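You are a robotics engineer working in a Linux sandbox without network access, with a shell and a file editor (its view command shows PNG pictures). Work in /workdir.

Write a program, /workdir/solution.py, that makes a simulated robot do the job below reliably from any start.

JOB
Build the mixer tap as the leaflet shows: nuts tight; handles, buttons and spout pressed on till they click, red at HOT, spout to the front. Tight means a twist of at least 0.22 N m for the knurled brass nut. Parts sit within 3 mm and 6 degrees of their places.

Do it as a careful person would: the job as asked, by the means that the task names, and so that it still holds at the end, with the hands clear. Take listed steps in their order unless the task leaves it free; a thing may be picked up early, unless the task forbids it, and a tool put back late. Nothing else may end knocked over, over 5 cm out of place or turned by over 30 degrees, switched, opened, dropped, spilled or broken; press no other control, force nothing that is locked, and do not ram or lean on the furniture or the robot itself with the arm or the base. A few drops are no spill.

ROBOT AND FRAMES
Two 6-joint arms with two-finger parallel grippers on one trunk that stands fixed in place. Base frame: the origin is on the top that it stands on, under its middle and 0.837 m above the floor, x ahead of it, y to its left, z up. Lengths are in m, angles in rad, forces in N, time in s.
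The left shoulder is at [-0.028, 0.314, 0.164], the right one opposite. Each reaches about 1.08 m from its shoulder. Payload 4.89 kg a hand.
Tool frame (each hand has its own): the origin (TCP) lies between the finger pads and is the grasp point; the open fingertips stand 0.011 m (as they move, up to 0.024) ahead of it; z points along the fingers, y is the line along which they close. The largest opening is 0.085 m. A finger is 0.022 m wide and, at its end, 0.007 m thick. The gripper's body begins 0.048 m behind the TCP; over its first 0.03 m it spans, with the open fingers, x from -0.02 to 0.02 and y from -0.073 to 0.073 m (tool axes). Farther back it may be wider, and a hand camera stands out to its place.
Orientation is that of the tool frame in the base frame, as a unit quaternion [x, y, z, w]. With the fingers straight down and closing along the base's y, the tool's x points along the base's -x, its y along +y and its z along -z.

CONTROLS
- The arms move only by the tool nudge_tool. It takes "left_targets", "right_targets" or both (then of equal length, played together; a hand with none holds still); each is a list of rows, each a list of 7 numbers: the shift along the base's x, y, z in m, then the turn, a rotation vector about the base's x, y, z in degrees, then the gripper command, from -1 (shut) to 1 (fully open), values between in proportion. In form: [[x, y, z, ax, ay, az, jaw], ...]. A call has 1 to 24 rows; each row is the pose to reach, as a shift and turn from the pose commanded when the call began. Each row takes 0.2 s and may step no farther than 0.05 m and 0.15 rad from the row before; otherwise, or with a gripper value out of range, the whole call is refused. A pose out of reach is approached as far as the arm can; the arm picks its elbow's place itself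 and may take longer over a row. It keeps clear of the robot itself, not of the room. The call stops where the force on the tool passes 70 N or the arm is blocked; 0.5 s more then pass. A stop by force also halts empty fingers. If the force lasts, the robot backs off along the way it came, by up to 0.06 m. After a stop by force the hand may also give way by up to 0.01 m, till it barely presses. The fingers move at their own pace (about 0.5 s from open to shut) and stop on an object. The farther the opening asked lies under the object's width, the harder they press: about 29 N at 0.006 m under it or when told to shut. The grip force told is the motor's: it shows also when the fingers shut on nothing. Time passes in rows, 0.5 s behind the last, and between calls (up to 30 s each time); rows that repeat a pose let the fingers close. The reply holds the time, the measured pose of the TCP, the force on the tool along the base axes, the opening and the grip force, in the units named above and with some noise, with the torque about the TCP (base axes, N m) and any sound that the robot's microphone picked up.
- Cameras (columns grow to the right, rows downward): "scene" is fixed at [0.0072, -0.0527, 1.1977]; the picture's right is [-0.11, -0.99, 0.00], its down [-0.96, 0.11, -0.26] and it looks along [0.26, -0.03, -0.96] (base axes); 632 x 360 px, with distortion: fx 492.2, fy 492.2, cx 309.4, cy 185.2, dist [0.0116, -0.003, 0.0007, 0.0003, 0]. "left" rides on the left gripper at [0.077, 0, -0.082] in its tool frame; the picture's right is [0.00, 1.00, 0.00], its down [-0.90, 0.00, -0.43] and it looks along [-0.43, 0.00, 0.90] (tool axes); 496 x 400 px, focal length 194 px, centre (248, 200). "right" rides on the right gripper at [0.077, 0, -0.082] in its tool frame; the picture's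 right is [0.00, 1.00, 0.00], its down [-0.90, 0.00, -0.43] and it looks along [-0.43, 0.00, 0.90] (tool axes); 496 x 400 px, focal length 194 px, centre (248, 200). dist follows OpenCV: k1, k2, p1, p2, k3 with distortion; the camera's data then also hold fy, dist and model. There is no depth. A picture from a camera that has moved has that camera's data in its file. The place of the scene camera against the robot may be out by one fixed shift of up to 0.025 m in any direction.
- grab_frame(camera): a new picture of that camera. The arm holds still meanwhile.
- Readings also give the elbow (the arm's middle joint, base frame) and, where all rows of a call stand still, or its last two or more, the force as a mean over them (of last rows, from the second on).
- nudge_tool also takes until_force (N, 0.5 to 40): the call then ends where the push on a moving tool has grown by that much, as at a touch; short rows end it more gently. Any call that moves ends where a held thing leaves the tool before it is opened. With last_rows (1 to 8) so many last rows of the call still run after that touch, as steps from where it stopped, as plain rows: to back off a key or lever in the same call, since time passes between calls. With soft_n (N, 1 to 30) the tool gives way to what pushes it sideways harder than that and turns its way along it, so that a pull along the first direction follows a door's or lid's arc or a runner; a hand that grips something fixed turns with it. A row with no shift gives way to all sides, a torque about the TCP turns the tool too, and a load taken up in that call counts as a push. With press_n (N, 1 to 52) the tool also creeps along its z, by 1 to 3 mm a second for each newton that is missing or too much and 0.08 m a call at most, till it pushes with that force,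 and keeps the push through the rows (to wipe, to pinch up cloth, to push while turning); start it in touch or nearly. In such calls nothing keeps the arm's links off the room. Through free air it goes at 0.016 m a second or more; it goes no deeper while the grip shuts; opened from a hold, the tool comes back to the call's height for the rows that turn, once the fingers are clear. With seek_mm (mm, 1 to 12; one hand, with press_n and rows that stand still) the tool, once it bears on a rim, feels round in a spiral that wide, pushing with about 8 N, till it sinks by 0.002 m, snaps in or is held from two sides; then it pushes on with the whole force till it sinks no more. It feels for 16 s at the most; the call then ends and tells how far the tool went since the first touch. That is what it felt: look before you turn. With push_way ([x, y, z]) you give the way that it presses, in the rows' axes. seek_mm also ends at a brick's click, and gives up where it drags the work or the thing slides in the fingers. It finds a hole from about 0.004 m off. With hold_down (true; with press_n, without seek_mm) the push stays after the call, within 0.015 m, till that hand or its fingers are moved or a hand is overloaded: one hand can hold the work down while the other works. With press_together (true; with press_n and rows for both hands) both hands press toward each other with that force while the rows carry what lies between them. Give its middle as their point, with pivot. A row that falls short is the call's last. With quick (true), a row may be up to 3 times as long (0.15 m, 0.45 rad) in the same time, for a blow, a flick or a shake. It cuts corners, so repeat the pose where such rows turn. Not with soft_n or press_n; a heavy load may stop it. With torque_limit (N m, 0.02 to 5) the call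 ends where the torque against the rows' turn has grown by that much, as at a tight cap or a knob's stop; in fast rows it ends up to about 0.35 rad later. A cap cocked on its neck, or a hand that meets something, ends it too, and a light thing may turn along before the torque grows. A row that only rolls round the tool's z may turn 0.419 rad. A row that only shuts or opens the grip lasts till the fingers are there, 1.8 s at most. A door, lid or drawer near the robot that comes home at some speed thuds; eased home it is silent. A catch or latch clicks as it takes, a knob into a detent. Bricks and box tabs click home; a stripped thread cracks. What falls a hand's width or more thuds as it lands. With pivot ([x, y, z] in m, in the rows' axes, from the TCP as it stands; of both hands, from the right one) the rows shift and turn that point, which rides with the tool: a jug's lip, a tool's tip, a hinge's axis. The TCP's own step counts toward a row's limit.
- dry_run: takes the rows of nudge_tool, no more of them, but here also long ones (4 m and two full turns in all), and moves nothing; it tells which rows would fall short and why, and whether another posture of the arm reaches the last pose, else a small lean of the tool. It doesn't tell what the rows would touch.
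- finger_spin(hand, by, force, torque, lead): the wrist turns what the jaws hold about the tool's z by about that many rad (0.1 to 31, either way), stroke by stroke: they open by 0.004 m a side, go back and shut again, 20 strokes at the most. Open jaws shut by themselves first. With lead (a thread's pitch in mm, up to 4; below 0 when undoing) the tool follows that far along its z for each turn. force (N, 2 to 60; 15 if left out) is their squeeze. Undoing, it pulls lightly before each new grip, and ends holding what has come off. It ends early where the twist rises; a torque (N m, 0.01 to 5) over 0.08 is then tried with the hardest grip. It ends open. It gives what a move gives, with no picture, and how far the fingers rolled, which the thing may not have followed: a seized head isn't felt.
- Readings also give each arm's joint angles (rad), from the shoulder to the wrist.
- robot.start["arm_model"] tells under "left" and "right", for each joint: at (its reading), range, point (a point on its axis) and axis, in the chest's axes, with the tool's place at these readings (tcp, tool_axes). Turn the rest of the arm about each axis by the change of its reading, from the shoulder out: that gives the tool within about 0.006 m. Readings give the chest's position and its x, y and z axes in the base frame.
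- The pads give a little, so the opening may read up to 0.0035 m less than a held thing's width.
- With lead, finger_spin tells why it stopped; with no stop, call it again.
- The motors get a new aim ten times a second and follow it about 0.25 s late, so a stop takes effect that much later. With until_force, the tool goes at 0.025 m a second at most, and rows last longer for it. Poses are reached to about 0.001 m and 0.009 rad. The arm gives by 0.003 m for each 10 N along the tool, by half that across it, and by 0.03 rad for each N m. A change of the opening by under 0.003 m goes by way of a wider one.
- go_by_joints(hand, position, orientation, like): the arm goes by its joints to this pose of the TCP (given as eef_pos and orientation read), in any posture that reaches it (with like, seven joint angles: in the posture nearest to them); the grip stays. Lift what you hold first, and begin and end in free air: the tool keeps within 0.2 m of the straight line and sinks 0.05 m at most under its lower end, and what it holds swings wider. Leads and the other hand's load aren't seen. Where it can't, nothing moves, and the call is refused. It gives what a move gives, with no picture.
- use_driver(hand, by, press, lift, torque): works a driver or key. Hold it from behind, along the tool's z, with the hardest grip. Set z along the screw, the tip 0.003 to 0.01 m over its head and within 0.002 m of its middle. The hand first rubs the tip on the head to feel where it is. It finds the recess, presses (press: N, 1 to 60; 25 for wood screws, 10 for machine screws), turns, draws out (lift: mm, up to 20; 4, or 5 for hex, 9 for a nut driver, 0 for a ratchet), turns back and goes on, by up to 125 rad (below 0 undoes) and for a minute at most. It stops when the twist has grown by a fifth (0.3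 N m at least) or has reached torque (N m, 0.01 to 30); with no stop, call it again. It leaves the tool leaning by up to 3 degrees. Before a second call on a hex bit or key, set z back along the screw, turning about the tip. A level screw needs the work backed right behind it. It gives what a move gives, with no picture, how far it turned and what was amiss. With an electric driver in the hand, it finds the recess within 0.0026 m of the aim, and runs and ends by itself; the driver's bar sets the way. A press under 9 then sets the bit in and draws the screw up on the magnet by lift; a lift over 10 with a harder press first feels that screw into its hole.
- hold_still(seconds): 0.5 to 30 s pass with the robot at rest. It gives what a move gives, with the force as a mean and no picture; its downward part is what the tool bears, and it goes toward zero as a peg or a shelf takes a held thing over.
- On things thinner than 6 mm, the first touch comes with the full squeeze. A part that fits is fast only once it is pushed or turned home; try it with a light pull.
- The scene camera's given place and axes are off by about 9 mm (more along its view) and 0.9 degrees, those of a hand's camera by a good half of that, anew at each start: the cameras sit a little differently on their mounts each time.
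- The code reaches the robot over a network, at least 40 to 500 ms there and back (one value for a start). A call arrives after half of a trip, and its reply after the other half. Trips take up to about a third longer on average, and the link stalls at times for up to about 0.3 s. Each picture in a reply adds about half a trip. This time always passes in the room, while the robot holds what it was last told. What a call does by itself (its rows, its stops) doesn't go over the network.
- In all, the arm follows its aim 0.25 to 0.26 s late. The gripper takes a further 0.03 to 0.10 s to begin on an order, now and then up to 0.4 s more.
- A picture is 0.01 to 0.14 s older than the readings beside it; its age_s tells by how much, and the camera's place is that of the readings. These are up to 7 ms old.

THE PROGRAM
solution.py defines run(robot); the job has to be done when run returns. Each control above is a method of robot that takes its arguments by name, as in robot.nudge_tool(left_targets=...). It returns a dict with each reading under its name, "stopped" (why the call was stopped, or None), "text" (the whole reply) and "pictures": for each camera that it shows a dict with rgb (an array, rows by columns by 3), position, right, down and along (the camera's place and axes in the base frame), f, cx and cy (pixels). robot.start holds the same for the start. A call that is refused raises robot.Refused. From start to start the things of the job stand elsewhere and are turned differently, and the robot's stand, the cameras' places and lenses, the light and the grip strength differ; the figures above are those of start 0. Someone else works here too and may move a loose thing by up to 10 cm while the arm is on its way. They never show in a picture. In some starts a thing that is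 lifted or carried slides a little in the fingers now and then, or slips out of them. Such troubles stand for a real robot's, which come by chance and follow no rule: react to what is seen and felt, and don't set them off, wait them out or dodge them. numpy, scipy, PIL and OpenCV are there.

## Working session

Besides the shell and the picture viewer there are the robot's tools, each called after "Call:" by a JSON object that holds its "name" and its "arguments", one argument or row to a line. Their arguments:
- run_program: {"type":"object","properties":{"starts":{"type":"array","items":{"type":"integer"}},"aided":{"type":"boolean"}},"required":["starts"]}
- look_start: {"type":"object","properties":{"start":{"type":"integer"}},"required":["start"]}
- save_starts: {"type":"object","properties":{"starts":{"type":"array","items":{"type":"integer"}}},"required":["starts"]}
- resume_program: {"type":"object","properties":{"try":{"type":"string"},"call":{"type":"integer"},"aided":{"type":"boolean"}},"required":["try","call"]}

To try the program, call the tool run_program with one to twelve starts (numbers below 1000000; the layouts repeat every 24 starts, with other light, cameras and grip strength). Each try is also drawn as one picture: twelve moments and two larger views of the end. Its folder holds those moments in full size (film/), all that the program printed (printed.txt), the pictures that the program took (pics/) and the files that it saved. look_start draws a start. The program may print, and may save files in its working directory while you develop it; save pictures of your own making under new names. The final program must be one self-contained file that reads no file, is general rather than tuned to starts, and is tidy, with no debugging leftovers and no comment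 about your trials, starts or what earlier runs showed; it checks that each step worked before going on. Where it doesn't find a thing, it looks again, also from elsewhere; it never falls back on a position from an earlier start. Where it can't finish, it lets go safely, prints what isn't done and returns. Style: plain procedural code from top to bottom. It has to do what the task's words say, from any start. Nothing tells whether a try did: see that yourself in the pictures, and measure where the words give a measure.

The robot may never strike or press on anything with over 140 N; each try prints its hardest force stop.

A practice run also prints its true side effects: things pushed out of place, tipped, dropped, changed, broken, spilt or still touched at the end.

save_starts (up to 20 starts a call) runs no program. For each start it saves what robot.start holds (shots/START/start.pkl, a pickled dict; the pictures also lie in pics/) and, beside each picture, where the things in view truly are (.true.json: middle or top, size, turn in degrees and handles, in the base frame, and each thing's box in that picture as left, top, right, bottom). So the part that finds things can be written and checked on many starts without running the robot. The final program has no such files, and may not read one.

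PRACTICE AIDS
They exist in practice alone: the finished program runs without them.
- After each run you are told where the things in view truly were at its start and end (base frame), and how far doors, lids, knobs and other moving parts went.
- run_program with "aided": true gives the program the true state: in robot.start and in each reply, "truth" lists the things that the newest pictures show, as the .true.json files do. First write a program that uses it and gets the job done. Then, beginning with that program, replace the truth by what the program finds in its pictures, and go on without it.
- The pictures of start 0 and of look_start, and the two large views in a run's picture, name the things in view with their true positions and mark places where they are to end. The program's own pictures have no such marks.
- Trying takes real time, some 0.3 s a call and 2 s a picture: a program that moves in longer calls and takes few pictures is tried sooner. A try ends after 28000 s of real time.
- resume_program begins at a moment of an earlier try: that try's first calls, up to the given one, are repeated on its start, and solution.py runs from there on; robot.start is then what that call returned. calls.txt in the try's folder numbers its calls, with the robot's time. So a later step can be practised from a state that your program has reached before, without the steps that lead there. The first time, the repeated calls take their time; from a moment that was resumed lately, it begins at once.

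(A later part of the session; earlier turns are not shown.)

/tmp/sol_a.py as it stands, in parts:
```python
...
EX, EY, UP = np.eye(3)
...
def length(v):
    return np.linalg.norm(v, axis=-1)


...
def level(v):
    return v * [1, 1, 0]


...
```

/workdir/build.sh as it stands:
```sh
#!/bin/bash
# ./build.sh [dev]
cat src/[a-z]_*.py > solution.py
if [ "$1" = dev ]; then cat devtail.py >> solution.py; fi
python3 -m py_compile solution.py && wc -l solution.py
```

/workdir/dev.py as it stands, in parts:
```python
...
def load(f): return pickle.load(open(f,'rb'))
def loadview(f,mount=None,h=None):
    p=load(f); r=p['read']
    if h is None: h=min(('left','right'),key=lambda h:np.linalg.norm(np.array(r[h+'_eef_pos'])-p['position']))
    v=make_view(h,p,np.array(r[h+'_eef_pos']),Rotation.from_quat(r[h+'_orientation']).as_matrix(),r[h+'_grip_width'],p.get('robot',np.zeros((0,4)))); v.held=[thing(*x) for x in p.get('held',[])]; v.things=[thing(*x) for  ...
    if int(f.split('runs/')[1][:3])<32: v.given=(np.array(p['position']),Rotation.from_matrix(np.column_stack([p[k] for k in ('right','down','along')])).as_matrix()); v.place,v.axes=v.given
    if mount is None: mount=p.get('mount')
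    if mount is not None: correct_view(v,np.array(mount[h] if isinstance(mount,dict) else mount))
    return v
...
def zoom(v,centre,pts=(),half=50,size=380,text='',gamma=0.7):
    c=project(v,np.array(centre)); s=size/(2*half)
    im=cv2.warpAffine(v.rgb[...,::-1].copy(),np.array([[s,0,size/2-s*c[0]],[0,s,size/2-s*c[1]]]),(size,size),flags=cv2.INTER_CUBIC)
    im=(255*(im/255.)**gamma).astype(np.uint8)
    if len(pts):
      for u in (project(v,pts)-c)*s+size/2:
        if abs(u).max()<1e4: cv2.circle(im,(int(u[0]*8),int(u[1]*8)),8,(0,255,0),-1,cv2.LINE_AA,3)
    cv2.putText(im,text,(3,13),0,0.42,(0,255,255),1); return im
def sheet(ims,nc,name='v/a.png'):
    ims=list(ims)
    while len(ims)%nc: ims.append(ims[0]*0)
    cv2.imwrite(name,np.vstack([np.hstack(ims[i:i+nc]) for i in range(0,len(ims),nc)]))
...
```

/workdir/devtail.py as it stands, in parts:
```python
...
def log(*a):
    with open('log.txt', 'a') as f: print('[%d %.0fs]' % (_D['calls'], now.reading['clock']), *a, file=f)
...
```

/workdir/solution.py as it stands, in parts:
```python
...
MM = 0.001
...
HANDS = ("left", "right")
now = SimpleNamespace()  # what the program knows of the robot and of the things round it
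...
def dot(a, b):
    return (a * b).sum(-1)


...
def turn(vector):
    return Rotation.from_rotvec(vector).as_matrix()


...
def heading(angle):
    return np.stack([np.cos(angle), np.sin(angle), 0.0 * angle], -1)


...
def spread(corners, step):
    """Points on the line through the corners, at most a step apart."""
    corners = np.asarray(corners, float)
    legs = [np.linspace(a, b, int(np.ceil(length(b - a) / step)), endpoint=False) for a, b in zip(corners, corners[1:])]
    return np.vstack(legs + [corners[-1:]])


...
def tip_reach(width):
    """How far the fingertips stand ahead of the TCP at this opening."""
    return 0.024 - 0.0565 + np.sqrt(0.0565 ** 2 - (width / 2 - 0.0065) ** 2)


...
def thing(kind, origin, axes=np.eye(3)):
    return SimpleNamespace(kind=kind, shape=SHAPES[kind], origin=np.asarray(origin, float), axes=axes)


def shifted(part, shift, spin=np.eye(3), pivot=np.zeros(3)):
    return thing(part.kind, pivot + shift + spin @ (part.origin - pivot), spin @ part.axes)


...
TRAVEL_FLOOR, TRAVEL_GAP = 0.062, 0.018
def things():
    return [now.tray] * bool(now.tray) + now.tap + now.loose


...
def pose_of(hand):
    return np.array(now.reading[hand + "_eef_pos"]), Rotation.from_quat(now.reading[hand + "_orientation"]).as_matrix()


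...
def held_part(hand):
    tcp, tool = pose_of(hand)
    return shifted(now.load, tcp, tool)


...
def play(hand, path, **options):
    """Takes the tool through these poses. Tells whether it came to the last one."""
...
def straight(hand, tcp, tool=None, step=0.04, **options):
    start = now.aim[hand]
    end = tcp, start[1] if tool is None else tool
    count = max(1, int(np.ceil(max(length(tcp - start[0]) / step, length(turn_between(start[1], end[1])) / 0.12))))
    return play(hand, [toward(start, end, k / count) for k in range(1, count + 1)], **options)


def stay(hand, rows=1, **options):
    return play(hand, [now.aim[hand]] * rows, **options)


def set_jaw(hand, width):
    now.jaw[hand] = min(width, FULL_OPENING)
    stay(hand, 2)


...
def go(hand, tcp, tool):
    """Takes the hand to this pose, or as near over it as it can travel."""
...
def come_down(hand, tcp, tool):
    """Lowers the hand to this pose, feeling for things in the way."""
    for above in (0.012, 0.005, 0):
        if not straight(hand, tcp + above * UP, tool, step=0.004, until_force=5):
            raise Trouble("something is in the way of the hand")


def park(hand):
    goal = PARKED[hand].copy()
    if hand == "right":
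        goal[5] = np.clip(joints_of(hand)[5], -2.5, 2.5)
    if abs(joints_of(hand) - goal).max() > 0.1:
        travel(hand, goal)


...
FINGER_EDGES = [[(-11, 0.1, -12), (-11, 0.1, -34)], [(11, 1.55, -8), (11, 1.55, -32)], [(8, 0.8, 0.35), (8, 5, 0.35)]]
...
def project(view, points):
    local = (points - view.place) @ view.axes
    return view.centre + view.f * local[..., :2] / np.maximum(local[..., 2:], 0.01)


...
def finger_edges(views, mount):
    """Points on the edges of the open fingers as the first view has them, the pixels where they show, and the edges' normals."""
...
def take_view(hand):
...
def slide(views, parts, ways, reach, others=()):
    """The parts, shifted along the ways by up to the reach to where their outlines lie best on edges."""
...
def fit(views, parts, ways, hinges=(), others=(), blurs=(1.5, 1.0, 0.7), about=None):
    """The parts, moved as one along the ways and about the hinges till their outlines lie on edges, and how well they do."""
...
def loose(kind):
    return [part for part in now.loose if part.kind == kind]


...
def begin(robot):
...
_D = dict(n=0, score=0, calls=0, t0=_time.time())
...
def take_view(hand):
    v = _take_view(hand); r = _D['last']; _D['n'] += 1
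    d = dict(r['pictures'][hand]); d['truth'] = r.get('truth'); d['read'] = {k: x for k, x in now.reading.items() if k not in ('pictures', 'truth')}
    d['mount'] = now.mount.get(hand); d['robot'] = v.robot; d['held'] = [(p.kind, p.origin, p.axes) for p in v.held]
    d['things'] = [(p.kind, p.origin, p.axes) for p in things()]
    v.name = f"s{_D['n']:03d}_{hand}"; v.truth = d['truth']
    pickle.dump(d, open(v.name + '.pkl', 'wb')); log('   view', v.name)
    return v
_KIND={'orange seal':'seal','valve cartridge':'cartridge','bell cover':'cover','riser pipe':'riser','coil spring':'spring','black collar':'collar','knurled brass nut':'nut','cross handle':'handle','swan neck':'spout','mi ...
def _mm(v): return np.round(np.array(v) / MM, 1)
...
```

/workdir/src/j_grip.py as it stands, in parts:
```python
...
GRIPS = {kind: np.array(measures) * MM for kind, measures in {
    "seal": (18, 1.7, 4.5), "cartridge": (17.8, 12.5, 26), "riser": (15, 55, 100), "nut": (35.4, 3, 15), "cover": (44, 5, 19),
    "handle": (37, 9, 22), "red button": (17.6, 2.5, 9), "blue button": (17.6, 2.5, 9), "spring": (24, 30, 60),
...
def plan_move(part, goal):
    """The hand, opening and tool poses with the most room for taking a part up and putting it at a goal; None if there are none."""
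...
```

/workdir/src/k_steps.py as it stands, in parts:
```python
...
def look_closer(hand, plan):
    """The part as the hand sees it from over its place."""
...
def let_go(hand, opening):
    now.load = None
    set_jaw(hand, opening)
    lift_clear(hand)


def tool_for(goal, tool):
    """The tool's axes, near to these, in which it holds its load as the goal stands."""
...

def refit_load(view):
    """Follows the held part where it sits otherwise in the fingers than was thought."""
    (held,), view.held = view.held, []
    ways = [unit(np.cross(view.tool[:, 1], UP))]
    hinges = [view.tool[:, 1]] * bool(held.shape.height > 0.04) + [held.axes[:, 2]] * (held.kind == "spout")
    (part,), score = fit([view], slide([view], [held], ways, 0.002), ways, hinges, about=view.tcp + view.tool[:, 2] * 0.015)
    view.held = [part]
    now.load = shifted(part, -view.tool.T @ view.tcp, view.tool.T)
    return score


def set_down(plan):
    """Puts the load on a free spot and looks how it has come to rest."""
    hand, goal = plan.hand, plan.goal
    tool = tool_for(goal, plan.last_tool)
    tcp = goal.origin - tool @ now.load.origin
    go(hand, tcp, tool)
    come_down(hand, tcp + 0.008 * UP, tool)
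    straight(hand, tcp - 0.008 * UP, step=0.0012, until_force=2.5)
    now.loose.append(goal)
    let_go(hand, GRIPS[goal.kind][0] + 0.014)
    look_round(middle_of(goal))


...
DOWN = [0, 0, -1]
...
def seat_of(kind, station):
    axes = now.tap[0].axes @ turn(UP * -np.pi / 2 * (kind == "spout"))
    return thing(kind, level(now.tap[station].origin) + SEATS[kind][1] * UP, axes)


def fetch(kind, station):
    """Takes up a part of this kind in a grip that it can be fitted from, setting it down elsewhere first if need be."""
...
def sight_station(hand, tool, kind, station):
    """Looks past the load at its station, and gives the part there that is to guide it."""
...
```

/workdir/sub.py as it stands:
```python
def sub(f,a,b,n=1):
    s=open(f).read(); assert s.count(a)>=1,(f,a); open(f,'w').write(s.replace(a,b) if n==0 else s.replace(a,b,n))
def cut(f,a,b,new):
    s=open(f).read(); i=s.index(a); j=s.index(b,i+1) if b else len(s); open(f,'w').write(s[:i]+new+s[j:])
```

```bash
cd /workdir; cat > tl.sh <<'EOF'
#!/bin/bash
# ./tl.sh run start pattern [n] : detailed log from the last match of a pattern
f=runs/$1_start$2/log.txt; n=$(grep -n "$3" $f | ${5:-tail} -1 | cut -d: -f1)
tail -n +$n $f | grep -v 'stock\|   view' | sed -e "s/{'until_force': /{u/; s/{'stopped': 'stopped in row \([0-9]*\) ([a-z]* hand): touch'}/TOUCH\1/; s/   \. nudge//; s/  */ /g" | cut -c1-230 | head -${4:-30}
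EOF
chmod +x tl.sh; ./tl.sh 032 0 =====; echo; ./tl.sh 032 2 ===== | tail -n +9; echo; ./tl.sh 032 3 =====| tail -n +9; echo; ./tl.sh 032 4 =====| tail -n +9
```

```text
[79 142s] ===== seal 2
[79 142s] plan seal left lean 0 [0, 0] room 5.4 open 32 tilt 0 [ 247.3 -344.9 19. ] -> [263.3 -42.9 54.3]
[80 146s] left 8 [ 248.6 -345.7 110. ] F [-0.9, -0.1, 0.5] w 0.0323 
[82 147s] colour 0.41 score 0.90 seal
[82 147s] closer [ 0. -0.2 0. ] TRUTH-est [-0.3 0.1 0. ] tilt 0 yaw -90.0
[83 148s] left 1 [ 247.6 -345.1 110.1] F [0.9, 0.5, -0.7] w 0.0323 
[84 152s] left 14 {u5} [ 245.8 -345.9 56.5] F [0.8, 0.2, -1.2] w 0.0323 
[85 153s] left 2 {u5} [ 247.2 -345. 49.8] F [-0.1, -0.5, 0.0] w 0.0323 
[86 154s] left 2 {u5} [ 247.2 -344.9 43.1] F [0.3, -0.4, -0.8] w 0.0323 
[87 155s] left 2 [ 247.5 -345.1 43.3] F [0.2, -0.6, -0.5] w 0.0191 
[88 156s] left 4 [ 246.3 -345. 63.3] F [-0.4, 0.2, -0.1] w 0.0191 
[88 156s] load [ 0.1 0. 24.3] [-0.0028 0. -1. ]
[89 158s] left 2 [ 247.3 -346.1 112.1] F [-0.8, 0.2, -1.0] w 0.0191 
[90 160s] left 8 [262.3 -71.4 109.5] F [0.9, 0.2, -0.3] w 0.0191 
[92 161s] refit_load score 0.78 [-1.2 0. -0. ] turn [-0. 0. -0.] TRUTH-est [-0.3 0.8 1.7] tilt 14 yaw -75.0
[92 161s] refit_tap 0.77 [0.1 0.2 0. ] 0.02 ['TRUTH-est [0.1 1.1 0. ] tilt 0 yaw -92.0']
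[92 161s] guide 0.72 socket top-socket [-0.1 0. 0. ] 
[93 163s] left 2 [262.6 -41.5 112.4] F [-0.2, 0.5, 0.1] w 0.0191 
[94 164s] left 5 {u5} [263.7 -41.9 94.9] F [0.3, -0.3, -0.4] w 0.0191 foot [ 0.4 -0.4 70.6] 
[95 165s] left 2 {u5} [263.5 -41.7 88.3] F [-0.5, 0.1, 0.5] w 0.0191 foot [ 0.2 -0.2 64. ] 
[96 166s] left 2 {u5} [263.6 -41.6 82.2] F [-0.8, -0.7, 0.1] w 0.0191 foot [ 0.2 -0. 57.9] 
[97 168s] left 7 {u3.5} [262.5 -41.5 80.2] F [0.6, -0.6, 0.1] w 0.0191 foot [-0.9 0.1 55.9] TOUCH5
[98 169s] left 1 [263.4 -41.6 84.3] F [-0.9, 0.3, 1.0] w 0.0191 
[99 169s] left 1 [263.6 -41.7 83.4] F [-0.8, 0.5, -0.2] w 0.0191 
[100 171s] left 7 {u3.5} [262.4 -41.5 80.2] F [-0.6, 0.2, 1.4] w 0.0191 foot [-0.9 -0.2 55.9] TOUCH6
[101 172s] left 1 [262.5 -41.8 83.9] F [0.6, 0.6, 1.2] w 0.0191 
[102 173s] left 1 [264.1 -41.8 82.8] F [0.9, -0.2, 0.8] w 0.0191 
[103 174s] left 7 {u3.5} [264.3 -41.3 80.2] F [-0.5, 0.8, -0.6] w 0.0191 foot [ 0.9 0.3 55.9] TOUCH5
[104 175s] left 1 [264.1 -41.3 84. ] F [0.0, -0.3, 0.6] w 0.0191 
[105 176s] left 1 [262.2 -41.1 83.1] F [0.5, -0.9, 0.5] w 0.0191 

[223 380s] right 2 {u5} [ 432.2 -426.9 89.6] F [0.2, -0.5, -0.6] w 0.0289 
[224 381s] right 2 [ 431.7 -426.2 89.4] F [-1.1, 0.3, -0.2] w 0.0155 
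[225 383s] right 5 [ 432. -426.9 109.3] F [0.6, 0.1, -0.8] w 0.0155 
[225 383s] load [ 0.7 0. 79.4] [-0.0021 0. -1. ]
[226 384s] right 3 [ 431.7 -426.6 165.3] F [0.8, -0.5, -1.7] w 0.0155 
[227 388s] right 10 [ 394. -122.5 163.4] F [-0.1, -0.1, -1.1] w 0.0155 
[229 389s] refit_load score 0.62 [0.7 0. 0. ] turn [ 0. -0.9 0. ] TRUTH-est [-0.9 0.9 -1.9] tilt 0 yaw -41.0
[229 389s] refit_tap 0.68 [ 0.3 -0.2 0. ] 0.14 ['TRUTH-est [ 0.2 0.8 -0.3] tilt 0 yaw 34.0']
[229 389s] guide 0.66 socket top-socket [-0.4 -0.7 0. ] 
[230 391s] right 2 [ 418.9 -139. 166.9] F [1.0, 0.1, -0.1] w 0.0155 
[231 393s] right 5 {u5} [ 419.2 -138.2 151. ] F [0.0, -0.2, -0.2] w 0.0155 foot [-0.5 -0.5 71.6] 
[232 394s] right 2 {u5} [ 419.4 -138.2 143.2] F [0.5, -0.3, -0.3] w 0.0155 foot [-0.1 -0.5 63.8] 
[233 395s] right 2 {u5} [ 418.7 -139. 138.7] F [0.1, 0.6, -0.5] w 0.0155 foot [-0.4 -0.9 59.3] 
[234 398s] right 12 {u3.5} [ 418.9 -138.9 129.9] F [-0.1, 0.5, -0.4] w 0.0155 foot [-0.2 -0.8 50.5] TOUCH9
[235 399s] right 1 [ 418.8 -138.5 133. ] F [-0.1, 0.5, -1.8] w 0.0155 
[236 400s] right 1 [ 418.8 -138.5 132.9] F [0.8, 0.0, -0.4] w 0.0155 
[237 402s] right 8 {u3.5} [ 419.3 -138.4 129.9] F [0.5, -0.3, 0.3] w 0.0155 foot [-0.4 -0.7 50.5] TOUCH6
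[238 403s] right 1 [ 418.9 -138.5 133.7] F [0.5, 0.7, -0.3] w 0.0155 
[239 404s] right 1 [ 419.9 -138.2 132.8] F [-0.5, 1.1, -1.9] w 0.0155 
[240 406s] right 8 {u3.5} [ 419.9 -138.1 129.8] F [-0.8, -0.7, 0.0] w 0.0155 foot [ 0.4 -0.8 50.4] TOUCH6
[241 407s] right 1 [ 419.2 -138.4 132.8] F [0.0, 1.9, -0.8] w 0.0155 
[242 408s] right 1 [ 418.2 -138.1 132.7] F [2.4, 0.7, 0.0] w 0.0155 

[138 225s] left 2 {u5} [ 501.9 -278.3 36.5] F [0.5, -0.1, -0.4] w 0.032 
[139 226s] left 2 [ 501.8 -278.2 35.6] F [-1.8, 0.3, -0.7] w 0.0176 
[140 228s] left 4 [ 501.6 -278. 56.6] F [-0.9, -0.2, -0.9] w 0.0176 
[140 228s] load [-0.4 0. 35.6] [ 0.0042 0. -1. ]
[141 229s] left 3 [ 502.3 -278.5 120.9] F [-0.3, -0.3, 0.2] w 0.0176 
[142 231s] left 4 [ 347.9 -228.7 122.9] F [-0.4, 0.2, -0.8] w 0.0176 
[144 232s] refit_load score 0.66 [-2.9 -0. -0.1] turn [-0. -3.9 0. ] TRUTH-est [-0.3 0.4 -0.2] tilt 0 yaw 123.0
[144 232s] refit_tap 0.73 [0.5 0.5 0. ] 0.19 ['TRUTH-est [-0.5 -1. 4. ] tilt 31 yaw -60.0']
[144 232s] guide 0.65 socket top-socket [ 0. -0.1 0. ] 
[145 233s] left 2 [ 347.4 -199.7 123.9] F [0.2, 0.7, 0.3] w 0.0176 
[146 235s] left 5 {u5} [ 347.9 -198.5 106. ] F [-0.8, 0.9, -0.8] w 0.0176 foot [ 0.1 0.1 70.4] 
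[147 236s] left 2 {u5} [ 348.1 -198.5 99.3] F [-0.7, -0.1, -0.9] w 0.0176 foot [ 0.3 0.1 63.7] 
[148 237s] left 2 {u5} [ 348.3 -198.5 94.3] F [-0.6, -0.3, -1.0] w 0.0176 foot [ 0.4 0.5 58.7] 
[149 238s] left 12 {u3.5} [ 347.8 -199.1 90.9] F [0.0, -0.9, -0.3] w 0.0176 foot [-0.1 -0.1 55.3] TOUCH4
[150 239s] left 1 [ 347.7 -199.1 94.8] F [-0.1, 0.9, 0.0] w 0.0176 
[151 240s] left 1 [ 347.7 -199.1 94.7] F [0.3, -0.1, 0.6] w 0.0176 
[152 241s] left 12 {u3.5} [ 347.8 -199.3 93.3] F [0.0, -0.3, 0.7] w 0.0176 foot [-0.1 -0.3 57.7] TOUCH3
[153 242s] left 1 [ 347.6 -199.3 96.6] F [-0.4, -0.3, -0.3] w 0.0176 
[154 243s] left 1 [ 349.1 -198.7 96.3] F [-0.8, -1.1, -0.9] w 0.0176 
[155 245s] left 14 {u3.5} [ 349.4 -199.2 93.5] F [0.3, 0.0, 0.1] w 0.0176 foot [ 1.6 -0.6 57.9] TOUCH5
[156 245s] left 1 [ 349.4 -199.2 97.1] F [0.1, 0.3, -0.1] w 0.0176 
[157 246s] left 1 [ 346.7 -198.6 96.5] F [-0.4, -0.2, -0.4] w 0.0176 

[108 179s] left 2 {u5} [ 196.7 -405.7 45.8] F [-0.7, 1.1, 0.9] w 0.0323 
[109 180s] left 2 [ 196.8 -405.7 46.1] F [0.4, -0.4, 0.2] w 0.0181 
[110 181s] left 4 [ 196.7 -404.9 66.2] F [-0.1, 0.7, -0.2] w 0.0181 
[110 181s] load [ 8.5 0. 25.8] [-0.2612 -0. -0.9653]
[111 182s] left 2 [ 196.6 -405.3 115. ] F [0.0, 0.2, 0.1] w 0.0181 
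[112 184s] left 6 [ 308.4 -209.4 109.9] F [0.8, 1.0, -1.1] w 0.0181 
[114 185s] refit_load score 0.70 [-1. 0. 0.3] turn [0. 0. 0.] TRUTH-est [-0.2 -0. 0.1] tilt 0 yaw -74.0
[114 185s] refit_tap 0.72 [0.3 0.3 0. ] 0.04 ['TRUTH-est [-0.5 0. 5. ] tilt 36 yaw -73.0']
[114 185s] guide 0.74 socket top-socket [0.1 0.2 0. ] 
[115 187s] left 2 [ 316.7 -178.3 114.7] F [0.1, -1.0, 0.6] w 0.0181 
[116 188s] left 5 {u5} [ 316.6 -178.6 98.5] F [-0.3, -0.5, -0.8] w 0.0181 foot [ 0.2 0.2 71.4] 
[117 190s] left 2 {u5} [ 316.5 -178.8 91.6] F [0.0, -0.1, 0.0] w 0.0181 foot [ 0.1 -0. 64.5] 
[118 190s] left 2 {u5} [ 316.6 -178.5 85.6] F [0.4, 0.1, -0.2] w 0.0181 foot [ 0.1 0. 58.5] 
[119 192s] left 7 {u3.5} [ 316.8 -178.8 82.2] F [0.0, -0.1, 0.3] w 0.0181 foot [ 0.3 -0.3 55.1] TOUCH5
[120 193s] left 1 [ 316.5 -178.8 85.2] F [-1.2, -0.5, 0.6] w 0.0181 
[121 194s] left 1 [ 316.5 -178.9 85.2] F [-0.1, -0.4, 0.3] w 0.0181 
[122 195s] left 6 {u3.5} [ 316.5 -178.9 83.2] F [-1.0, -0.2, 0.3] w 0.0181 foot [ 0.1 -0.1 56.1] TOUCH4
[123 196s] left 1 [ 316.7 -178.6 86.4] F [-0.6, -0.2, -0.1] w 0.0181 
[124 197s] left 1 [ 317.8 -178.2 86.4] F [0.3, 0.4, -0.4] w 0.0181 
[125 198s] left 7 {u3.5} [ 317.4 -177.8 83.2] F [0.2, 0.7, 0.5] w 0.0181 foot [ 0.9 0.8 56.1] TOUCH5
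[126 199s] left 1 [ 317.7 -177.2 87.4] F [-0.4, -0.9, 0.2] w 0.0181 
[127 200s] left 1 [ 315.5 -177.4 86.5] F [-0.1, 0.3, -0.1] w 0.0181 
```

```bash
cd /workdir && cat > t31.py <<'EOF'
from dev import *
ims=[]
for st in (3,4):
  fs=sorted(glob.glob(f'runs/032_start{st}/s0*.pkl'))[17:]
  for f in fs:
    v=loadview(f); S=[p for p in v.things if p.kind=='socket']
    s=min(S,key=lambda s:length(level(s.origin-v.place)))
    if length(level(s.origin-v.place))<0.09 and len(ims)<(8 if st==3 else 12): ims.append(zoom(v,s.origin+0.052*UP,half=30,size=360,text=f[8:-4],gamma=0.55))
sheet(ims,4)
EOF
python3 t31.py; for s in 0 2 3 4; do grep -h 'plan seal\|seated foot\|refit_load\|TRUTH.*tilt.*\]$' runs/032_start$s/log.txt | cut -c1-130 | head -13| sed 's/  */ /g; s/turn \[[^]]*\]//'; echo; done
```

```text
[57 86s] plan seal left lean 0 [0, 0] room 5.5 open 32 tilt 0 [ 247.4 -284.7 19. ] -> [193.2 -71.5 54.3]
[70 132s] refit_load score 0.71 [-1.1 -0. 0. ]  TRUTH-est [0.2 0.8 1.8] tilt 2 yaw -90.0
[75 139s] seated foot [-0.6 -0.6 54.5] clicked False
[79 142s] refit_tap 0.76 [-0. -0.2 0. ] 0.02 ['TRUTH-est [0.2 1.2 0. ] tilt 0 yaw -92.0']
[79 142s] plan seal left lean 0 [0, 0] room 5.4 open 32 tilt 0 [ 247.3 -344.9 19. ] -> [263.3 -42.9 54.3]
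[92 161s] refit_load score 0.78 [-1.2 0. -0. ]  TRUTH-est [-0.3 0.8 1.7] tilt 14 yaw -75.0
[92 161s] refit_tap 0.77 [0.1 0.2 0. ] 0.02 ['TRUTH-est [0.1 1.1 0. ] tilt 0 yaw -92.0']

[56 96s] plan seal left lean 0 [0, 0] room 5.5 open 32 tilt 0 [ 231.7 -343. 19. ] -> [ 402.8 -212.9 54.3]
[69 145s] refit_load score 0.80 [-1.5 0. -0. ]  TRUTH-est [-0.3 2.3 1.5] tilt 2 yaw -72.0
[74 153s] seated foot [ 0.1 0.2 54.6] clicked False
[78 156s] refit_tap 0.74 [0.2 0.1 0. ] -0.05 ['TRUTH-est [0.1 1.8 0. ] tilt 0 yaw -68.0']
[78 156s] plan seal left lean 7 [0.007, 0] room 5.9 open 32 tilt 0 [ 235.1 -403.2 19. ] -> [ 421.6 -139.3 54.3]
[91 177s] refit_load score 0.64 [-0.6 -0. 0.1]  TRUTH-est [0.2 0.9 0.7] tilt 0 yaw -69.0
[91 177s] refit_tap 0.78 [-0.1 0.1 -0. ] -0.17 ['TRUTH-est [0.5 1.7 0. ] tilt 0 yaw -68.0']
[99 189s] seated foot [-0.1 -0.2 55. ] clicked False
[103 193s] refit_tap 0.78 [ 0.1 -0.2 0. ] 0.05 ['TRUTH-est [0.6 1.5 0. ] tilt 0 yaw -69.0']
[103 193s] plan seal left lean 7 [0.0035, 0] room 6.0 open 32 tilt 0 [ 238.3 -463.1 19. ] -> [440.4 -65.8 54.3]
[116 215s] refit_load score 0.63 [-1.5 0. 0.2]  TRUTH-est [0.9 2. 0.5] tilt 2 yaw -58.0
[116 215s] refit_tap 0.73 [-0.1 0.1 0. ] 0.01 ['TRUTH-est [0.7 1.4 0. ] tilt 0 yaw -69.0']
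[139 246s] seated foot [-0.2 -1.5 54.4] clicked False

[56 87s] plan seal left lean 0 [0, 0] room 5.4 open 32 tilt 0 [ 247.2 -334.8 19. ] -> [ 347.6 -200.1 54.3]
[69 133s] refit_load score 0.77 [0.4 0. 0. ]  TRUTH-est [-0.2 -0.2 1.4] tilt 3 yaw -75.0
[74 141s] seated foot [-0.5 1.4 54.4] clicked False
[78 144s] refit_tap 0.76 [ 0. -0.2 0. ] 0.12 ['TRUTH-est [0. 0.5 0. ] tilt 0 yaw -78.0']
[78 144s] plan seal left lean 7 [0.007, 0] room 5.7 open 32 tilt 0 [ 247.5 -395.1 19. ] -> [ 344.2 -124.3 54.3]
[91 162s] refit_load score 0.60 [-0.5 0. 0.1]  TRUTH-est [ 0.5 1.2 -0.2] tilt 1 yaw -75.0
[91 162s] refit_tap 0.74 [ 0. -0.2 0. ] -0.37 ['TRUTH-est [0.5 0.8 0. ] tilt 0 yaw -78.0']
[105 180s] seated foot [-1. 0.4 54.4] clicked False
[109 183s] refit_tap 0.70 [-0.1 0.8 0. ] 0.25 ['TRUTH-est [ 0.4 -0.5 0. ] tilt 0 yaw -78.0']
[109 183s] plan seal left lean 7 [0.007, 0] room 5.7 open 32 tilt 0 [ 247.8 -455.2 19. ] -> [340.3 -47.8 54.3]
[122 202s] refit_load score 0.71 [ 0.1 0. -0. ]  TRUTH-est [-0.2 -0.8 1.1] tilt 2 yaw -59.0
[122 202s] refit_tap 0.67 [-0.1 -0.5 0. ] -0.25 ['TRUTH-est [0.4 0.1 0. ] tilt 0 yaw -78.0']
[127 210s] seated foot [ 0.2 -0.4 54.3] clicked False

[57 84s] plan seal left lean 0 [0, 0] room 5.4 open 32 tilt 0 [ 197.7 -285. 19. ] -> [327.8 -27. 54.3]
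[70 130s] refit_load score 0.69 [-1. 0. -0.]  TRUTH-est [-0.4 0.8 1.9] tilt 2 yaw -60.0
[75 137s] seated foot [ 0.2 -0.1 55. ] clicked False
[79 140s] refit_tap 0.71 [0.4 0.4 0. ] 0.10 ['TRUTH-est [0.1 0.4 0. ] tilt 0 yaw -61.0']
[79 140s] plan seal left lean 0 [0, 0] room 5.5 open 32 tilt 0 [ 197.4 -344.9 19. ] -> [ 322.2 -102.1 54.3]
[92 158s] refit_load score 0.73 [-0.6 0. -0. ]  TRUTH-est [-0.4 0.4 1.3] tilt 3 yaw -76.0
[92 158s] refit_tap 0.74 [-0.2 -0.8 0. ] 0.06 ['TRUTH-est [0.3 1.2 0. ] tilt 0 yaw -61.0']
[97 165s] seated foot [ 0.9 0.7 54.6] clicked False
[101 168s] refit_tap 0.74 [-0.2 0.3 0. ] 0.00 ['TRUTH-est [-0.2 0.3 5. ] tilt 36 yaw -73.0']
[101 168s] plan seal left lean 15 [0.007, 0] room 5.7 open 32 tilt 0 [ 197.2 -405.2 19. ] -> [ 316.2 -178.4 54.3]
[114 185s] refit_load score 0.70 [-1. 0. 0.3]  TRUTH-est [-0.2 -0. 0.1] tilt 0 yaw -74.0
[114 185s] refit_tap 0.72 [0.3 0.3 0. ] 0.04 ['TRUTH-est [-0.5 0. 5. ] tilt 36 yaw -73.0']
```

View /workdir/v/a.png

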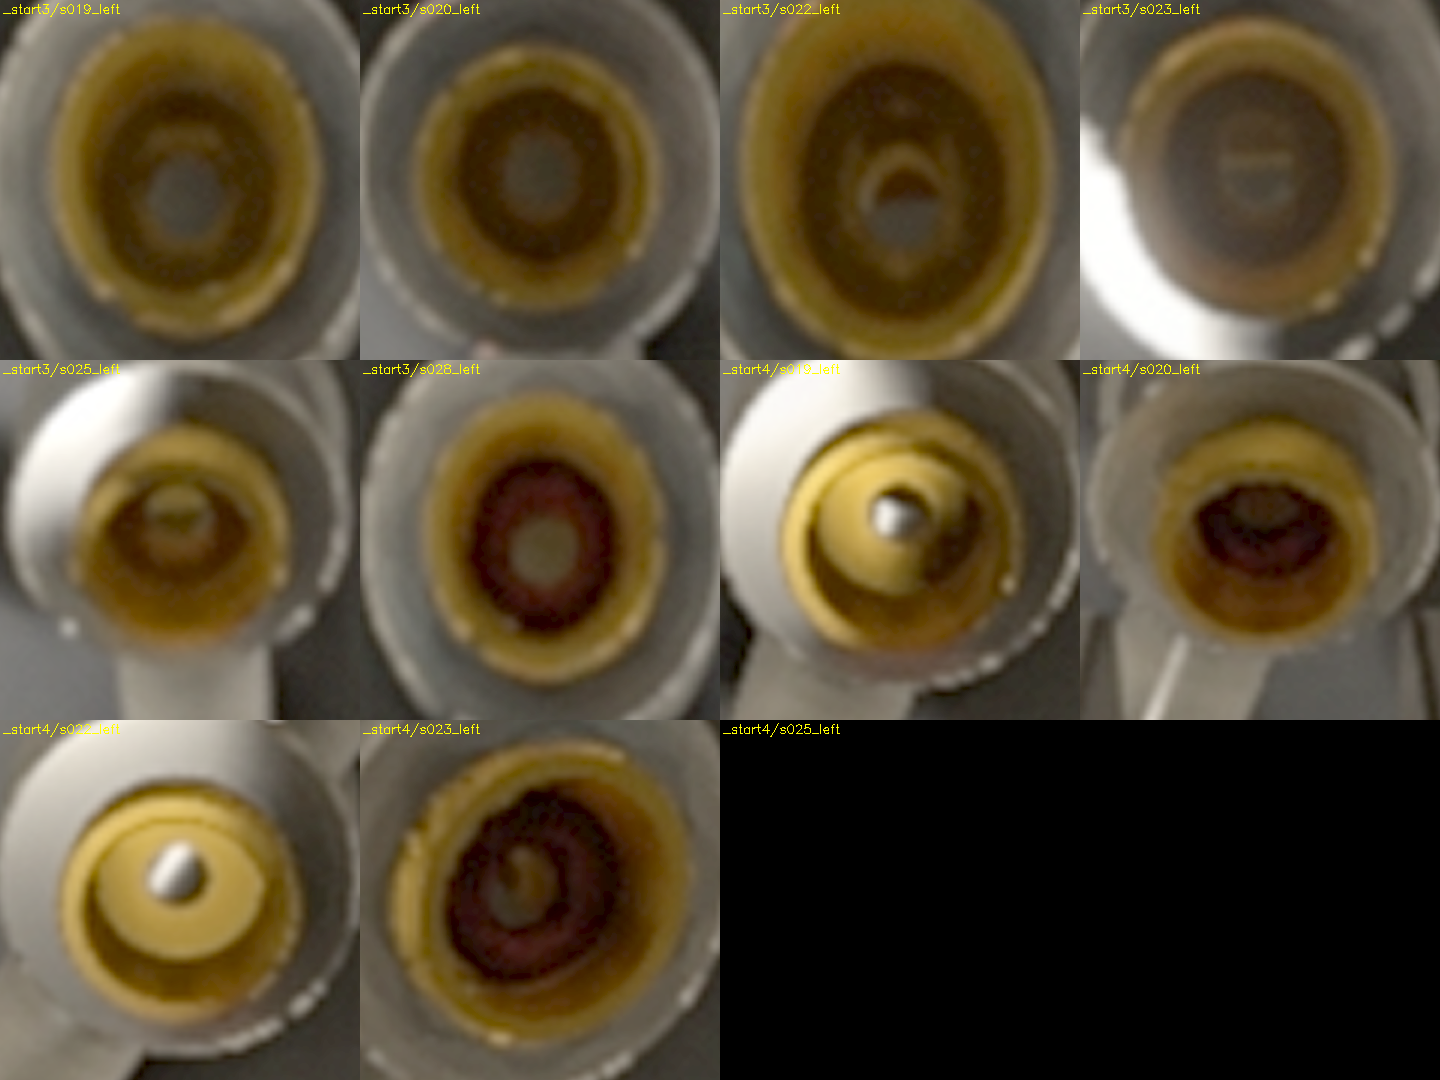

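```bash
cd /workdir && cat > state.py <<'EOF'
# python3 state.py runs/032_start0 ... : caches the survey result of a start for dev runs (cache/state_N.pk)
from dev import *
for d in sys.argv[1:]:
    vs=[loadview(f) for f in sorted(glob.glob(d+'/s0*.pkl'))[:17]]; views={h:[v for v in vs if v.hand==h] for h in HANDS}
    class R: start=vs[-1].read
    begin(R); look_over=lambda h:views[h]; survey()
    s0=load(f"shots/{int(d.split('start')[1])}/start.pkl") if os.path.exists(f"shots/{int(d.split('start')[1])}/start.pkl") else None
    S=dict(key=s0['left_eef_pos']+s0['right_eef_pos'],mount={h:m.tolist() for h,m in now.mount.items()},tint={h:m.tolist() for h,m in now.tint.items()},leaflet=[x.tolist() for x in now.leaflet],things=[(p.kind,p.origin.tolist(),p.axes.tolist()) for p in things()])
    pickle.dump(S,open(f"cache/state_{d.split('start')[1]}.pk",'wb')); print(d,now.mount,len(now.loose))
    for h in HANDS:
        p,u,n=finger_edges(views[h],now.mount[h]); o=dot(u-project(views[h][0],p),n); k=np.cumsum([0]+[len(spread(l,2)) for l in FINGER_EDGES for s in (1,-1)])
        print('  finger px',np.array([np.median(o[a:b]) for a,b in zip(k,k[1:])]))
EOF
cat > quick.py <<'EOF'
# python3 quick.py 0 2 >> solution.py : skip the survey on these starts (dev only)
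import sys,pickle
print('_STATES =',[pickle.load(open(f'cache/state_{n}.pk','rb')) for n in sys.argv[1:]])
print('''
_survey = survey
def survey():
    if now.tap: return _survey()
    S = min(_STATES, key=lambda S: length(np.array(S['key']) - np.r_[now.robot.start['left_eef_pos'], now.robot.start['right_eef_pos']]))
    now.mount = {h: np.array(m) for h, m in S['mount'].items()}; now.tint = {h: np.float32(m) for h, m in S['tint'].items()}
    now.leaflet = tuple(np.array(x) for x in S['leaflet']); P = [thing(k, o, np.array(a)) for k, o, a in S['things']]
    now.tray, now.tap, now.loose, now.floor = P[0], P[1:5], P[5:], TRAVEL_FLOOR
    park('left'); park('right'); now.busy = 'left'; _D['n'] = 17
''')
EOF
export OMP_NUM_THREADS=1; python3 state.py runs/032_start0 runs/032_start2 > /tmp/a.txt & python3 state.py runs/032_start3 runs/032_start4; wait; cat /tmp/a.txt
python3 - <<'EOF'
import pickle
for n in (0,2,3,4): print(pickle.load(open(f'/workdir/cache/state_{n}.pk','rb'))['key'])
EOF
```

```text
Traceback (most recent call last):
  File "/workdir/state.py", line 6, in <module>
    begin(R); look_over=lambda h:views[h]; survey()
                                           ~~~~~~^^
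  File "<string>", line 1079, in survey
  File "<string>", line 810, in look_over
  File "<string>", line 528, in go
  File "<string>", line 549, in park
  File "<string>", line 521, in travel
  File "<string>", line 441, in play
  File "<string>", line 390, in call
AttributeError: type object 'R' has no attribute 'nudge_tool'
Traceback (most recent call last):
  File "/workdir/state.py", line 6, in <module>
    begin(R); look_over=lambda h:views[h]; survey()
                                           ~~~~~~^^
  File "<string>", line 1079, in survey
  File "<string>", line 810, in look_over
  File "<string>", line 528, in go
  File "<string>", line 549, in park
  File "<string>", line 521, in travel
  File "<string>", line 441, in play
  File "<string>", line 390, in call
AttributeError: type object 'R' has no attribute 'nudge_tool'
Traceback (most recent call last):
  File "<stdin>", line 2, in <module>
FileNotFoundError: [Errno 2] No such file or directory: '/workdir/cache/state_0.pk'
```

```bash
cd /workdir && sed -i 's/look_over=lambda h:views\[h\]/sys.modules["dev"].look_over=lambda h:views[h]/' state.py; export OMP_NUM_THREADS=1; python3 state.py runs/032_start0 runs/032_start2 > /tmp/a.txt & python3 state.py runs/032_start3 runs/032_start4; wait; cat /tmp/a.txt
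python3 - <<'EOF'
import pickle
for n in (0,2,3,4): print(pickle.load(open(f'/workdir/cache/state_{n}.pk','rb'))['key'])
EOF
```

```text
runs/032_start3 {'left': array([ 0.04, -4.27, -7.89,  0.34, -0.41,  0.36]), 'right': array([ 1.6 , -6.04, 10.51,  0.07, -0.06,  0.29])} 18
  finger px [ 0.06 -0.44 -0.06  0.03 -0.41  0.39]
  finger px [-0.12  0.13  0.04 -0.02 -0.4  -0.19]
runs/032_start4 {'left': array([ 3.12, -1.01, 14.17, -0.12,  0.25, -0.06]), 'right': array([ -2.29,   1.16, -11.24,  -0.66,  -0.02,   0.1 ])} 18
  finger px [ 0.01 -0.16 -0.02  0.09  0.18 -0.17]
  finger px [-0.02  0.02 -0.01  0.02  0.67 -0.3 ]
runs/032_start0 {'left': array([ 4.06, -1.39, -6.56,  0.19,  0.03,  0.04]), 'right': array([ 1.25, -6.87,  6.26,  0.12, -0.4 , -0.21])} 18
  finger px [-0.07  0.27  0.18 -0.12  0.93 -0.46]
  finger px [-0.25  0.21  0.04 -0.03  0.04 -0.44]
runs/032_start2 {'left': array([ -3.58,  -1.15, -12.25,  -0.25,   0.28,   0.37]), 'right': array([ 1.1 , -5.56, 14.17, -0.31,  0.1 ,  0.15])} 18
  finger px [-0.01  0.05 -0.02  0.08 -1.07  0.4 ]
  finger px [ 0.16 -0.28 -0.06  0.01 -0.39  0.19]
[0.4658, -0.0916, 0.3086, 0.2072, -0.9204, 0.2611]
[0.5606, -0.023, 0.3077, 0.2075, -0.9162, 0.3003]
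[0.4727, -0.045, 0.288, 0.2079, -0.9131, 0.3126]
[0.4704, -0.0632, 0.2519, 0.2077, -0.9136, 0.3358]
```

```bash
cd /workdir && python3 - <<'EOF'
from sub import *
sub('src/j_grip.py','"seal": (18, 1.7, 4.5)','"seal": (18, 2.8, 6)')
cut('src/k_steps.py','def refit_load(view):','def set_down(','''def refit_load(view):
    """Follows the held part where it has slid down or swung in the fingers."""
    (held,), view.held = view.held, []
    hinges = [view.tool[:, 1], held.axes[:, 2]] * (held.kind == "spout")
    (part,), score = fit([view], slide([view], [held], [UP], 0.003), [UP], hinges, about=view.tcp + view.tool[:, 2] * 0.015)
    view.held = [part]
    now.load = shifted(part, -view.tool.T @ view.tcp, view.tool.T)
    return score


''')
EOF
cat > x3.py <<'EOF'

def T(kind, near):
    t=min([t for t in _D['truth'] if _KIND.get(t['name'],t['name'])==kind] or [dict(centre=[9,9,9],tilt=-1)],key=lambda t:length(np.array(t['centre'])-near)); return t
def _run(robot):
    begin(robot); survey(); h='left'; x0=robot.start['left_eef_pos']
    first=abs(x0[0]-0.4658)<1e-3; bad=abs(x0[0]-0.4715)<2e-3
    if first:
        s=max(loose('seal'),key=lambda p:p.origin[1]); plan=plan_move(s,seat_of('seal',1)); now.jaw[h]=0.032
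        for low in (4.5,3.5,2.5,1.5):
            plan.part=part=look_closer(h,plan); tcp=part.origin+(low*MM+tip_reach(0.018))*UP
            straight(h,level(tcp)+now.aim[h][0]*UP,plan.tool); come_down(h,tcp,plan.tool); set_jaw(h,0); z0=pose_of(h)[0][2]
            for dz in (0,0.010):
                if dz: straight(h,now.aim[h][0]+dz*UP,step=0.005)
                v=take_view(h); g=shifted(part,(v.tcp[2]-z0)*UP); (q,),sc=fit([v],slide([v],[g],[UP],0.003),[UP])
                log('LOW',low,'tips',_mm(v.tcp[2]-tip_reach(.018)),'fit foot',_mm(q.origin[2]),'truth',T('seal',q.origin)['centre'],T('seal',q.origin)['tilt'],'w',v.width)
            straight(h,tcp,step=0.002,until_force=3); set_jaw(h,0.032)
    for st in (1,2,3):
        plan=fetch('seal',st); h=plan.hand; guide=sight_station(h,plan.last_tool,'seal',st); seat=seat_of('seal',st); tool=tool_for(seat,plan.last_tool)
        off=level(tool[:,0 if st==1 else 1])*0.0017*(bad and st!=2); at=lambda z:level(guide.origin)+off+z*UP-tool@now.load.origin
        go(h,at(0.056),tool); come_down(h,at(0.059),tool); straight(h,at(0.05),step=0.001,until_force=3); log('RELEASE off',_mm(off),_mm(held_part(h).origin-level(guide.origin)))
        seat.origin=level(seat.origin)+0.042*UP; now.tap.append(seat); let_go(h,0.027); take_view(h); log('SEAL',T('seal',seat.origin)['centre'],T('seal',seat.origin)['tilt'],_mm(seat.origin))
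        _D[st]=T('seal',seat.origin)['tilt']
    for st in (1,3):
        if _D[st]<10: continue
        plan=fetch('cartridge',st); h=plan.hand; guide=sight_station(h,plan.last_tool,'cartridge',st); seat=seat_of('cartridge',st); tool=tool_for(seat,plan.last_tool)
        at=lambda z:level(guide.origin)+z*UP-tool@now.load.origin
        for mode in ('press','twist','circle'):
            go(h,at(0.06),tool); come_down(h,at(0.062),tool); straight(h,at(0.045),step=0.001,until_force=3); foot=lambda:_mm(held_part(h).origin-level(guide.origin))
            if mode=='press':
                for f in (8,14,20): stay(h,8,press_n=f,push_way=DOWN); log('PRESS',f,foot())
            elif mode=='twist':
                p,R=now.aim[h]; play(h,[(p,turn(UP*0.5*np.sin(a))@R) for a in np.linspace(0,2*np.pi,24)],press_n=8,push_way=DOWN); log('TWIST',foot())
            else:
                p,R=now.aim[h]; play(h,[(p+0.002*min(1,a,(4*np.pi-a))*heading(a),R) for a in np.linspace(0,4*np.pi,24)],press_n=8,push_way=DOWN); log('CIRCLE',foot())
            z=held_part(h).origin[2]
            straight(h,now.aim[h][0]+0.03*UP,step=0.005); sight_station(h,tool,'cartridge',st); log('SEAL',T('seal',seat.origin)['centre'],T('seal',seat.origin)['tilt'])
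            if 0<=T('seal',seat.origin)['tilt']<8: break
        go(h,at(0.06),tool); come_down(h,at(0.062),tool); straight(h,at(0.045),step=0.001,until_force=3); now.tap.append(seat); let_go(h,0.027)
EOF
./build.sh dev; python3 quick.py 0 2 3 4 >> solution.py; cat x3.py >> solution.py
```

```text
1603 solution.py
```

Call:
{"name": "run_program", "arguments": {
  "starts": [0,3,4],
  "aided": true
}}

```text
start 0: the program ran to its end; ended at 223 s after 167 calls; force stops 0; side effects: none; picture: runs/033_start0/film.png
truly, at the start (base frame, m): mixer body middle [0.263, -0.043, 0.028], turned 22.0 degrees; orange seal middle [0.247, -0.285, 0.022], turned -90.0 degrees; orange seal middle [0.247, -0.345, 0.022], turned -90.0 degrees; orange seal middle [0.247, -0.405, 0.022], turned -90.0 degrees; valve cartridge middle [0.498, -0.222, 0.026], turned -35.0 degrees; bell cover middle [0.216, -0.222, 0.017], turned 90.0 degrees; valve cartridge middle [0.497, -0.554, 0.026], turned -127.0 degrees; bell cover middle [0.474, -0.154, 0.017], turned 55.0 degrees; riser pipe middle [0.442, -0.38, 0.061], turned -90.0 degrees; coil spring middle [0.512, -0.439, 0.03], turned -122.0 degrees; black collar middle [0.188, -0.553, 0.005], turned 112.0 degrees; knurled brass nut middle [0.437, -0.073, 0.007], turned 94.0 degrees; knurled brass nut middle [0.295, -0.439, 0.017], turned 117.0 degrees; knurled brass nut middle [0.189, -0.38, 0.007], turned -123.0 degrees; cross handle middle [0.377, -0.441, 0.025], turned -90.0 degrees; cross handle middle [0.371, -0.535, 0.025], turned -73.0 degrees
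truly, at the end (base frame, m): mixer body middle [0.263, -0.043, 0.028], turned 22.0 degrees; orange seal middle [0.264, -0.043, 0.045], turned -72.0 degrees; orange seal middle [0.194, -0.071, 0.045], turned -86.0 degrees; orange seal middle [0.334, -0.013, 0.045], turned -58.0 degrees; valve cartridge middle [0.334, -0.013, 0.074], turned -35.0 degrees; bell cover middle [0.216, -0.222, 0.017], turned 90.0 degrees; valve cartridge middle [0.497, -0.554, 0.026], turned -127.0 degrees; bell cover middle [0.474, -0.154, 0.017], turned 55.0 degrees; riser pipe middle [0.442, -0.38, 0.061], turned -90.0 degrees; coil spring middle [0.512, -0.439, 0.03], turned -122.0 degrees; black collar middle [0.188, -0.553, 0.005], turned 112.0 degrees; knurled brass nut middle [0.437, -0.073, 0.007], turned 94.0 degrees; knurled brass nut middle [0.295, -0.439, 0.017], turned 117.0 degrees; knurled brass nut middle [0.189, -0.38, 0.007], turned -123.0 degrees; cross handle middle [0.377, -0.441, 0.025], turned -90.0 degrees; red button middle [0.247, -0.465, 0.024], turned -90.0 degrees

start 3: the program ran to its end; ended at 216 s after 137 calls; force stops 0; side effects: none; picture: runs/033_start3/film.png
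truly, at the start (base frame, m): mixer body middle [0.344, -0.124, 0.028], turned 93.0 degrees; orange seal middle [0.248, -0.335, 0.022], turned -90.0 degrees; orange seal middle [0.248, -0.395, 0.022], turned -90.0 degrees; orange seal middle [0.248, -0.455, 0.022], turned -90.0 degrees; valve cartridge middle [0.502, -0.279, 0.026], turned 123.0 degrees; valve cartridge middle [0.514, -0.519, 0.026], turned -118.0 degrees; bell cover middle [0.459, -0.199, 0.017], turned -105.0 degrees; riser pipe middle [0.443, -0.43, 0.061], turned -90.0 degrees; coil spring middle [0.495, -0.461, 0.03], turned -178.0 degrees; black collar middle [0.38, -0.383, 0.015], turned 108.0 degrees; knurled brass nut middle [0.405, -0.3, 0.016], turned 158.0 degrees; knurled brass nut middle [0.29, -0.626, 0.007], turned 141.0 degrees; knurled brass nut middle [0.503, -0.383, 0.007], turned -17.0 degrees; cross handle middle [0.378, -0.491, 0.025], turned -90.0 degrees; red button middle [0.248, -0.515, 0.024], turned -90.0 degrees; cross handle middle [0.378, -0.57, 0.025], turned -90.0 degrees
truly, at the end (base frame, m): mixer body middle [0.344, -0.124, 0.028], turned 93.0 degrees; orange seal middle [0.349, -0.2, 0.045], turned -72.0 degrees; orange seal middle [0.344, -0.124, 0.045], turned -72.0 degrees; valve cartridge middle [0.347, -0.2, 0.074], turned 122.0 degrees; bell cover middle [0.202, -0.247, 0.017], turned 163.0 degrees; valve cartridge middle [0.341, -0.048, 0.074], turned -58.0 degrees; bell cover middle [0.459, -0.199, 0.017], turned -105.0 degrees; riser pipe middle [0.443, -0.43, 0.061], turned -90.0 degrees; coil spring middle [0.495, -0.461, 0.03], turned -178.0 degrees; black collar middle [0.38, -0.383, 0.015], turned 108.0 degrees; knurled brass nut middle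 [0.405, -0.3, 0.016], turned 158.0 degrees; knurled brass nut middle [0.29, -0.626, 0.007], turned 141.0 degrees; knurled brass nut middle [0.503, -0.383, 0.007], turned -17.0 degrees; cross handle middle [0.378, -0.491, 0.025], turned -90.0 degrees; red button middle [0.248, -0.515, 0.024], turned -90.0 degrees; cross handle middle [0.378, -0.57, 0.025], turned -90.0 degrees

start 4: the program ran to its end; ended at 204 s after 138 calls; force stops 0; side effects: none; picture: runs/033_start4/film.png
truly, at the start (base frame, m): mixer body middle [0.322, -0.103, 0.028], turned -94.0 degrees; orange seal middle [0.197, -0.285, 0.022], turned -90.0 degrees; orange seal middle [0.197, -0.345, 0.022], turned -90.0 degrees; valve cartridge middle [0.343, -0.343, 0.036], turned 101.0 degrees; bell cover middle [0.162, -0.132, 0.017], turned 42.0 degrees; valve cartridge middle [0.476, -0.521, 0.026], turned -138.0 degrees; bell cover middle [0.429, -0.121, 0.017], turned -86.0 degrees; riser pipe middle [0.392, -0.38, 0.061], turned -90.0 degrees; coil spring middle [0.168, -0.582, 0.03], turned 147.0 degrees; black collar middle [0.288, -0.586, 0.005], turned -102.0 degrees; knurled brass nut middle [0.427, -0.23, 0.007], turned -90.0 degrees; knurled brass nut middle [0.452, -0.302, 0.007], turned 0.0 degrees; knurled brass nut middle [0.478, -0.417, 0.007], turned 179.0 degrees; cross handle middle [0.327, -0.441, 0.025], turned -90.0 degrees; red button middle [0.197, -0.465, 0.024], turned -90.0 degrees; cross handle middle [0.327, -0.52, 0.025], turned -90.0 degrees
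truly, at the end (base frame, m): mixer body middle [0.322, -0.103, 0.028], turned -94.0 degrees; orange seal middle [0.329, -0.026, 0.045], turned -62.0 degrees; orange seal middle [0.323, -0.103, 0.045], turned -75.0 degrees; orange seal middle [0.317, -0.179, 0.045], turned -78.0 degrees; valve cartridge middle [0.328, -0.026, 0.074], turned 116.0 degrees; bell cover middle [0.162, -0.132, 0.017], turned 42.0 degrees; valve cartridge middle [0.316, -0.178, 0.074], turned -78.0 degrees; bell cover middle [0.429, -0.121, 0.017], turned -86.0 degrees; coil spring middle [0.168, -0.582, 0.03], turned 147.0 degrees; black collar middle [0.288, -0.586, 0.005], turned -102.0 degrees; knurled brass nut middle [0.427, -0.23, 0.007], turned -90.0 degrees; knurled brass nut middle [0.452, -0.302, 0.007], turned 0.0 degrees; cross handle middle [0.327, -0.441, 0.025], turned -90.0 degrees; red button middle [0.197, -0.465, 0.024], turned -90.0 degrees; cross handle middle [0.327, -0.52, 0.025], turned -90.0 degrees; blue button middle [0.197, -0.525, 0.024], turned -90.0 degrees
truly, parts that move: tap nozzle turns from 0 (shut) to 28 (open) degrees: -0 at the start, -0 to -0 on the way, -0 at the end
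```

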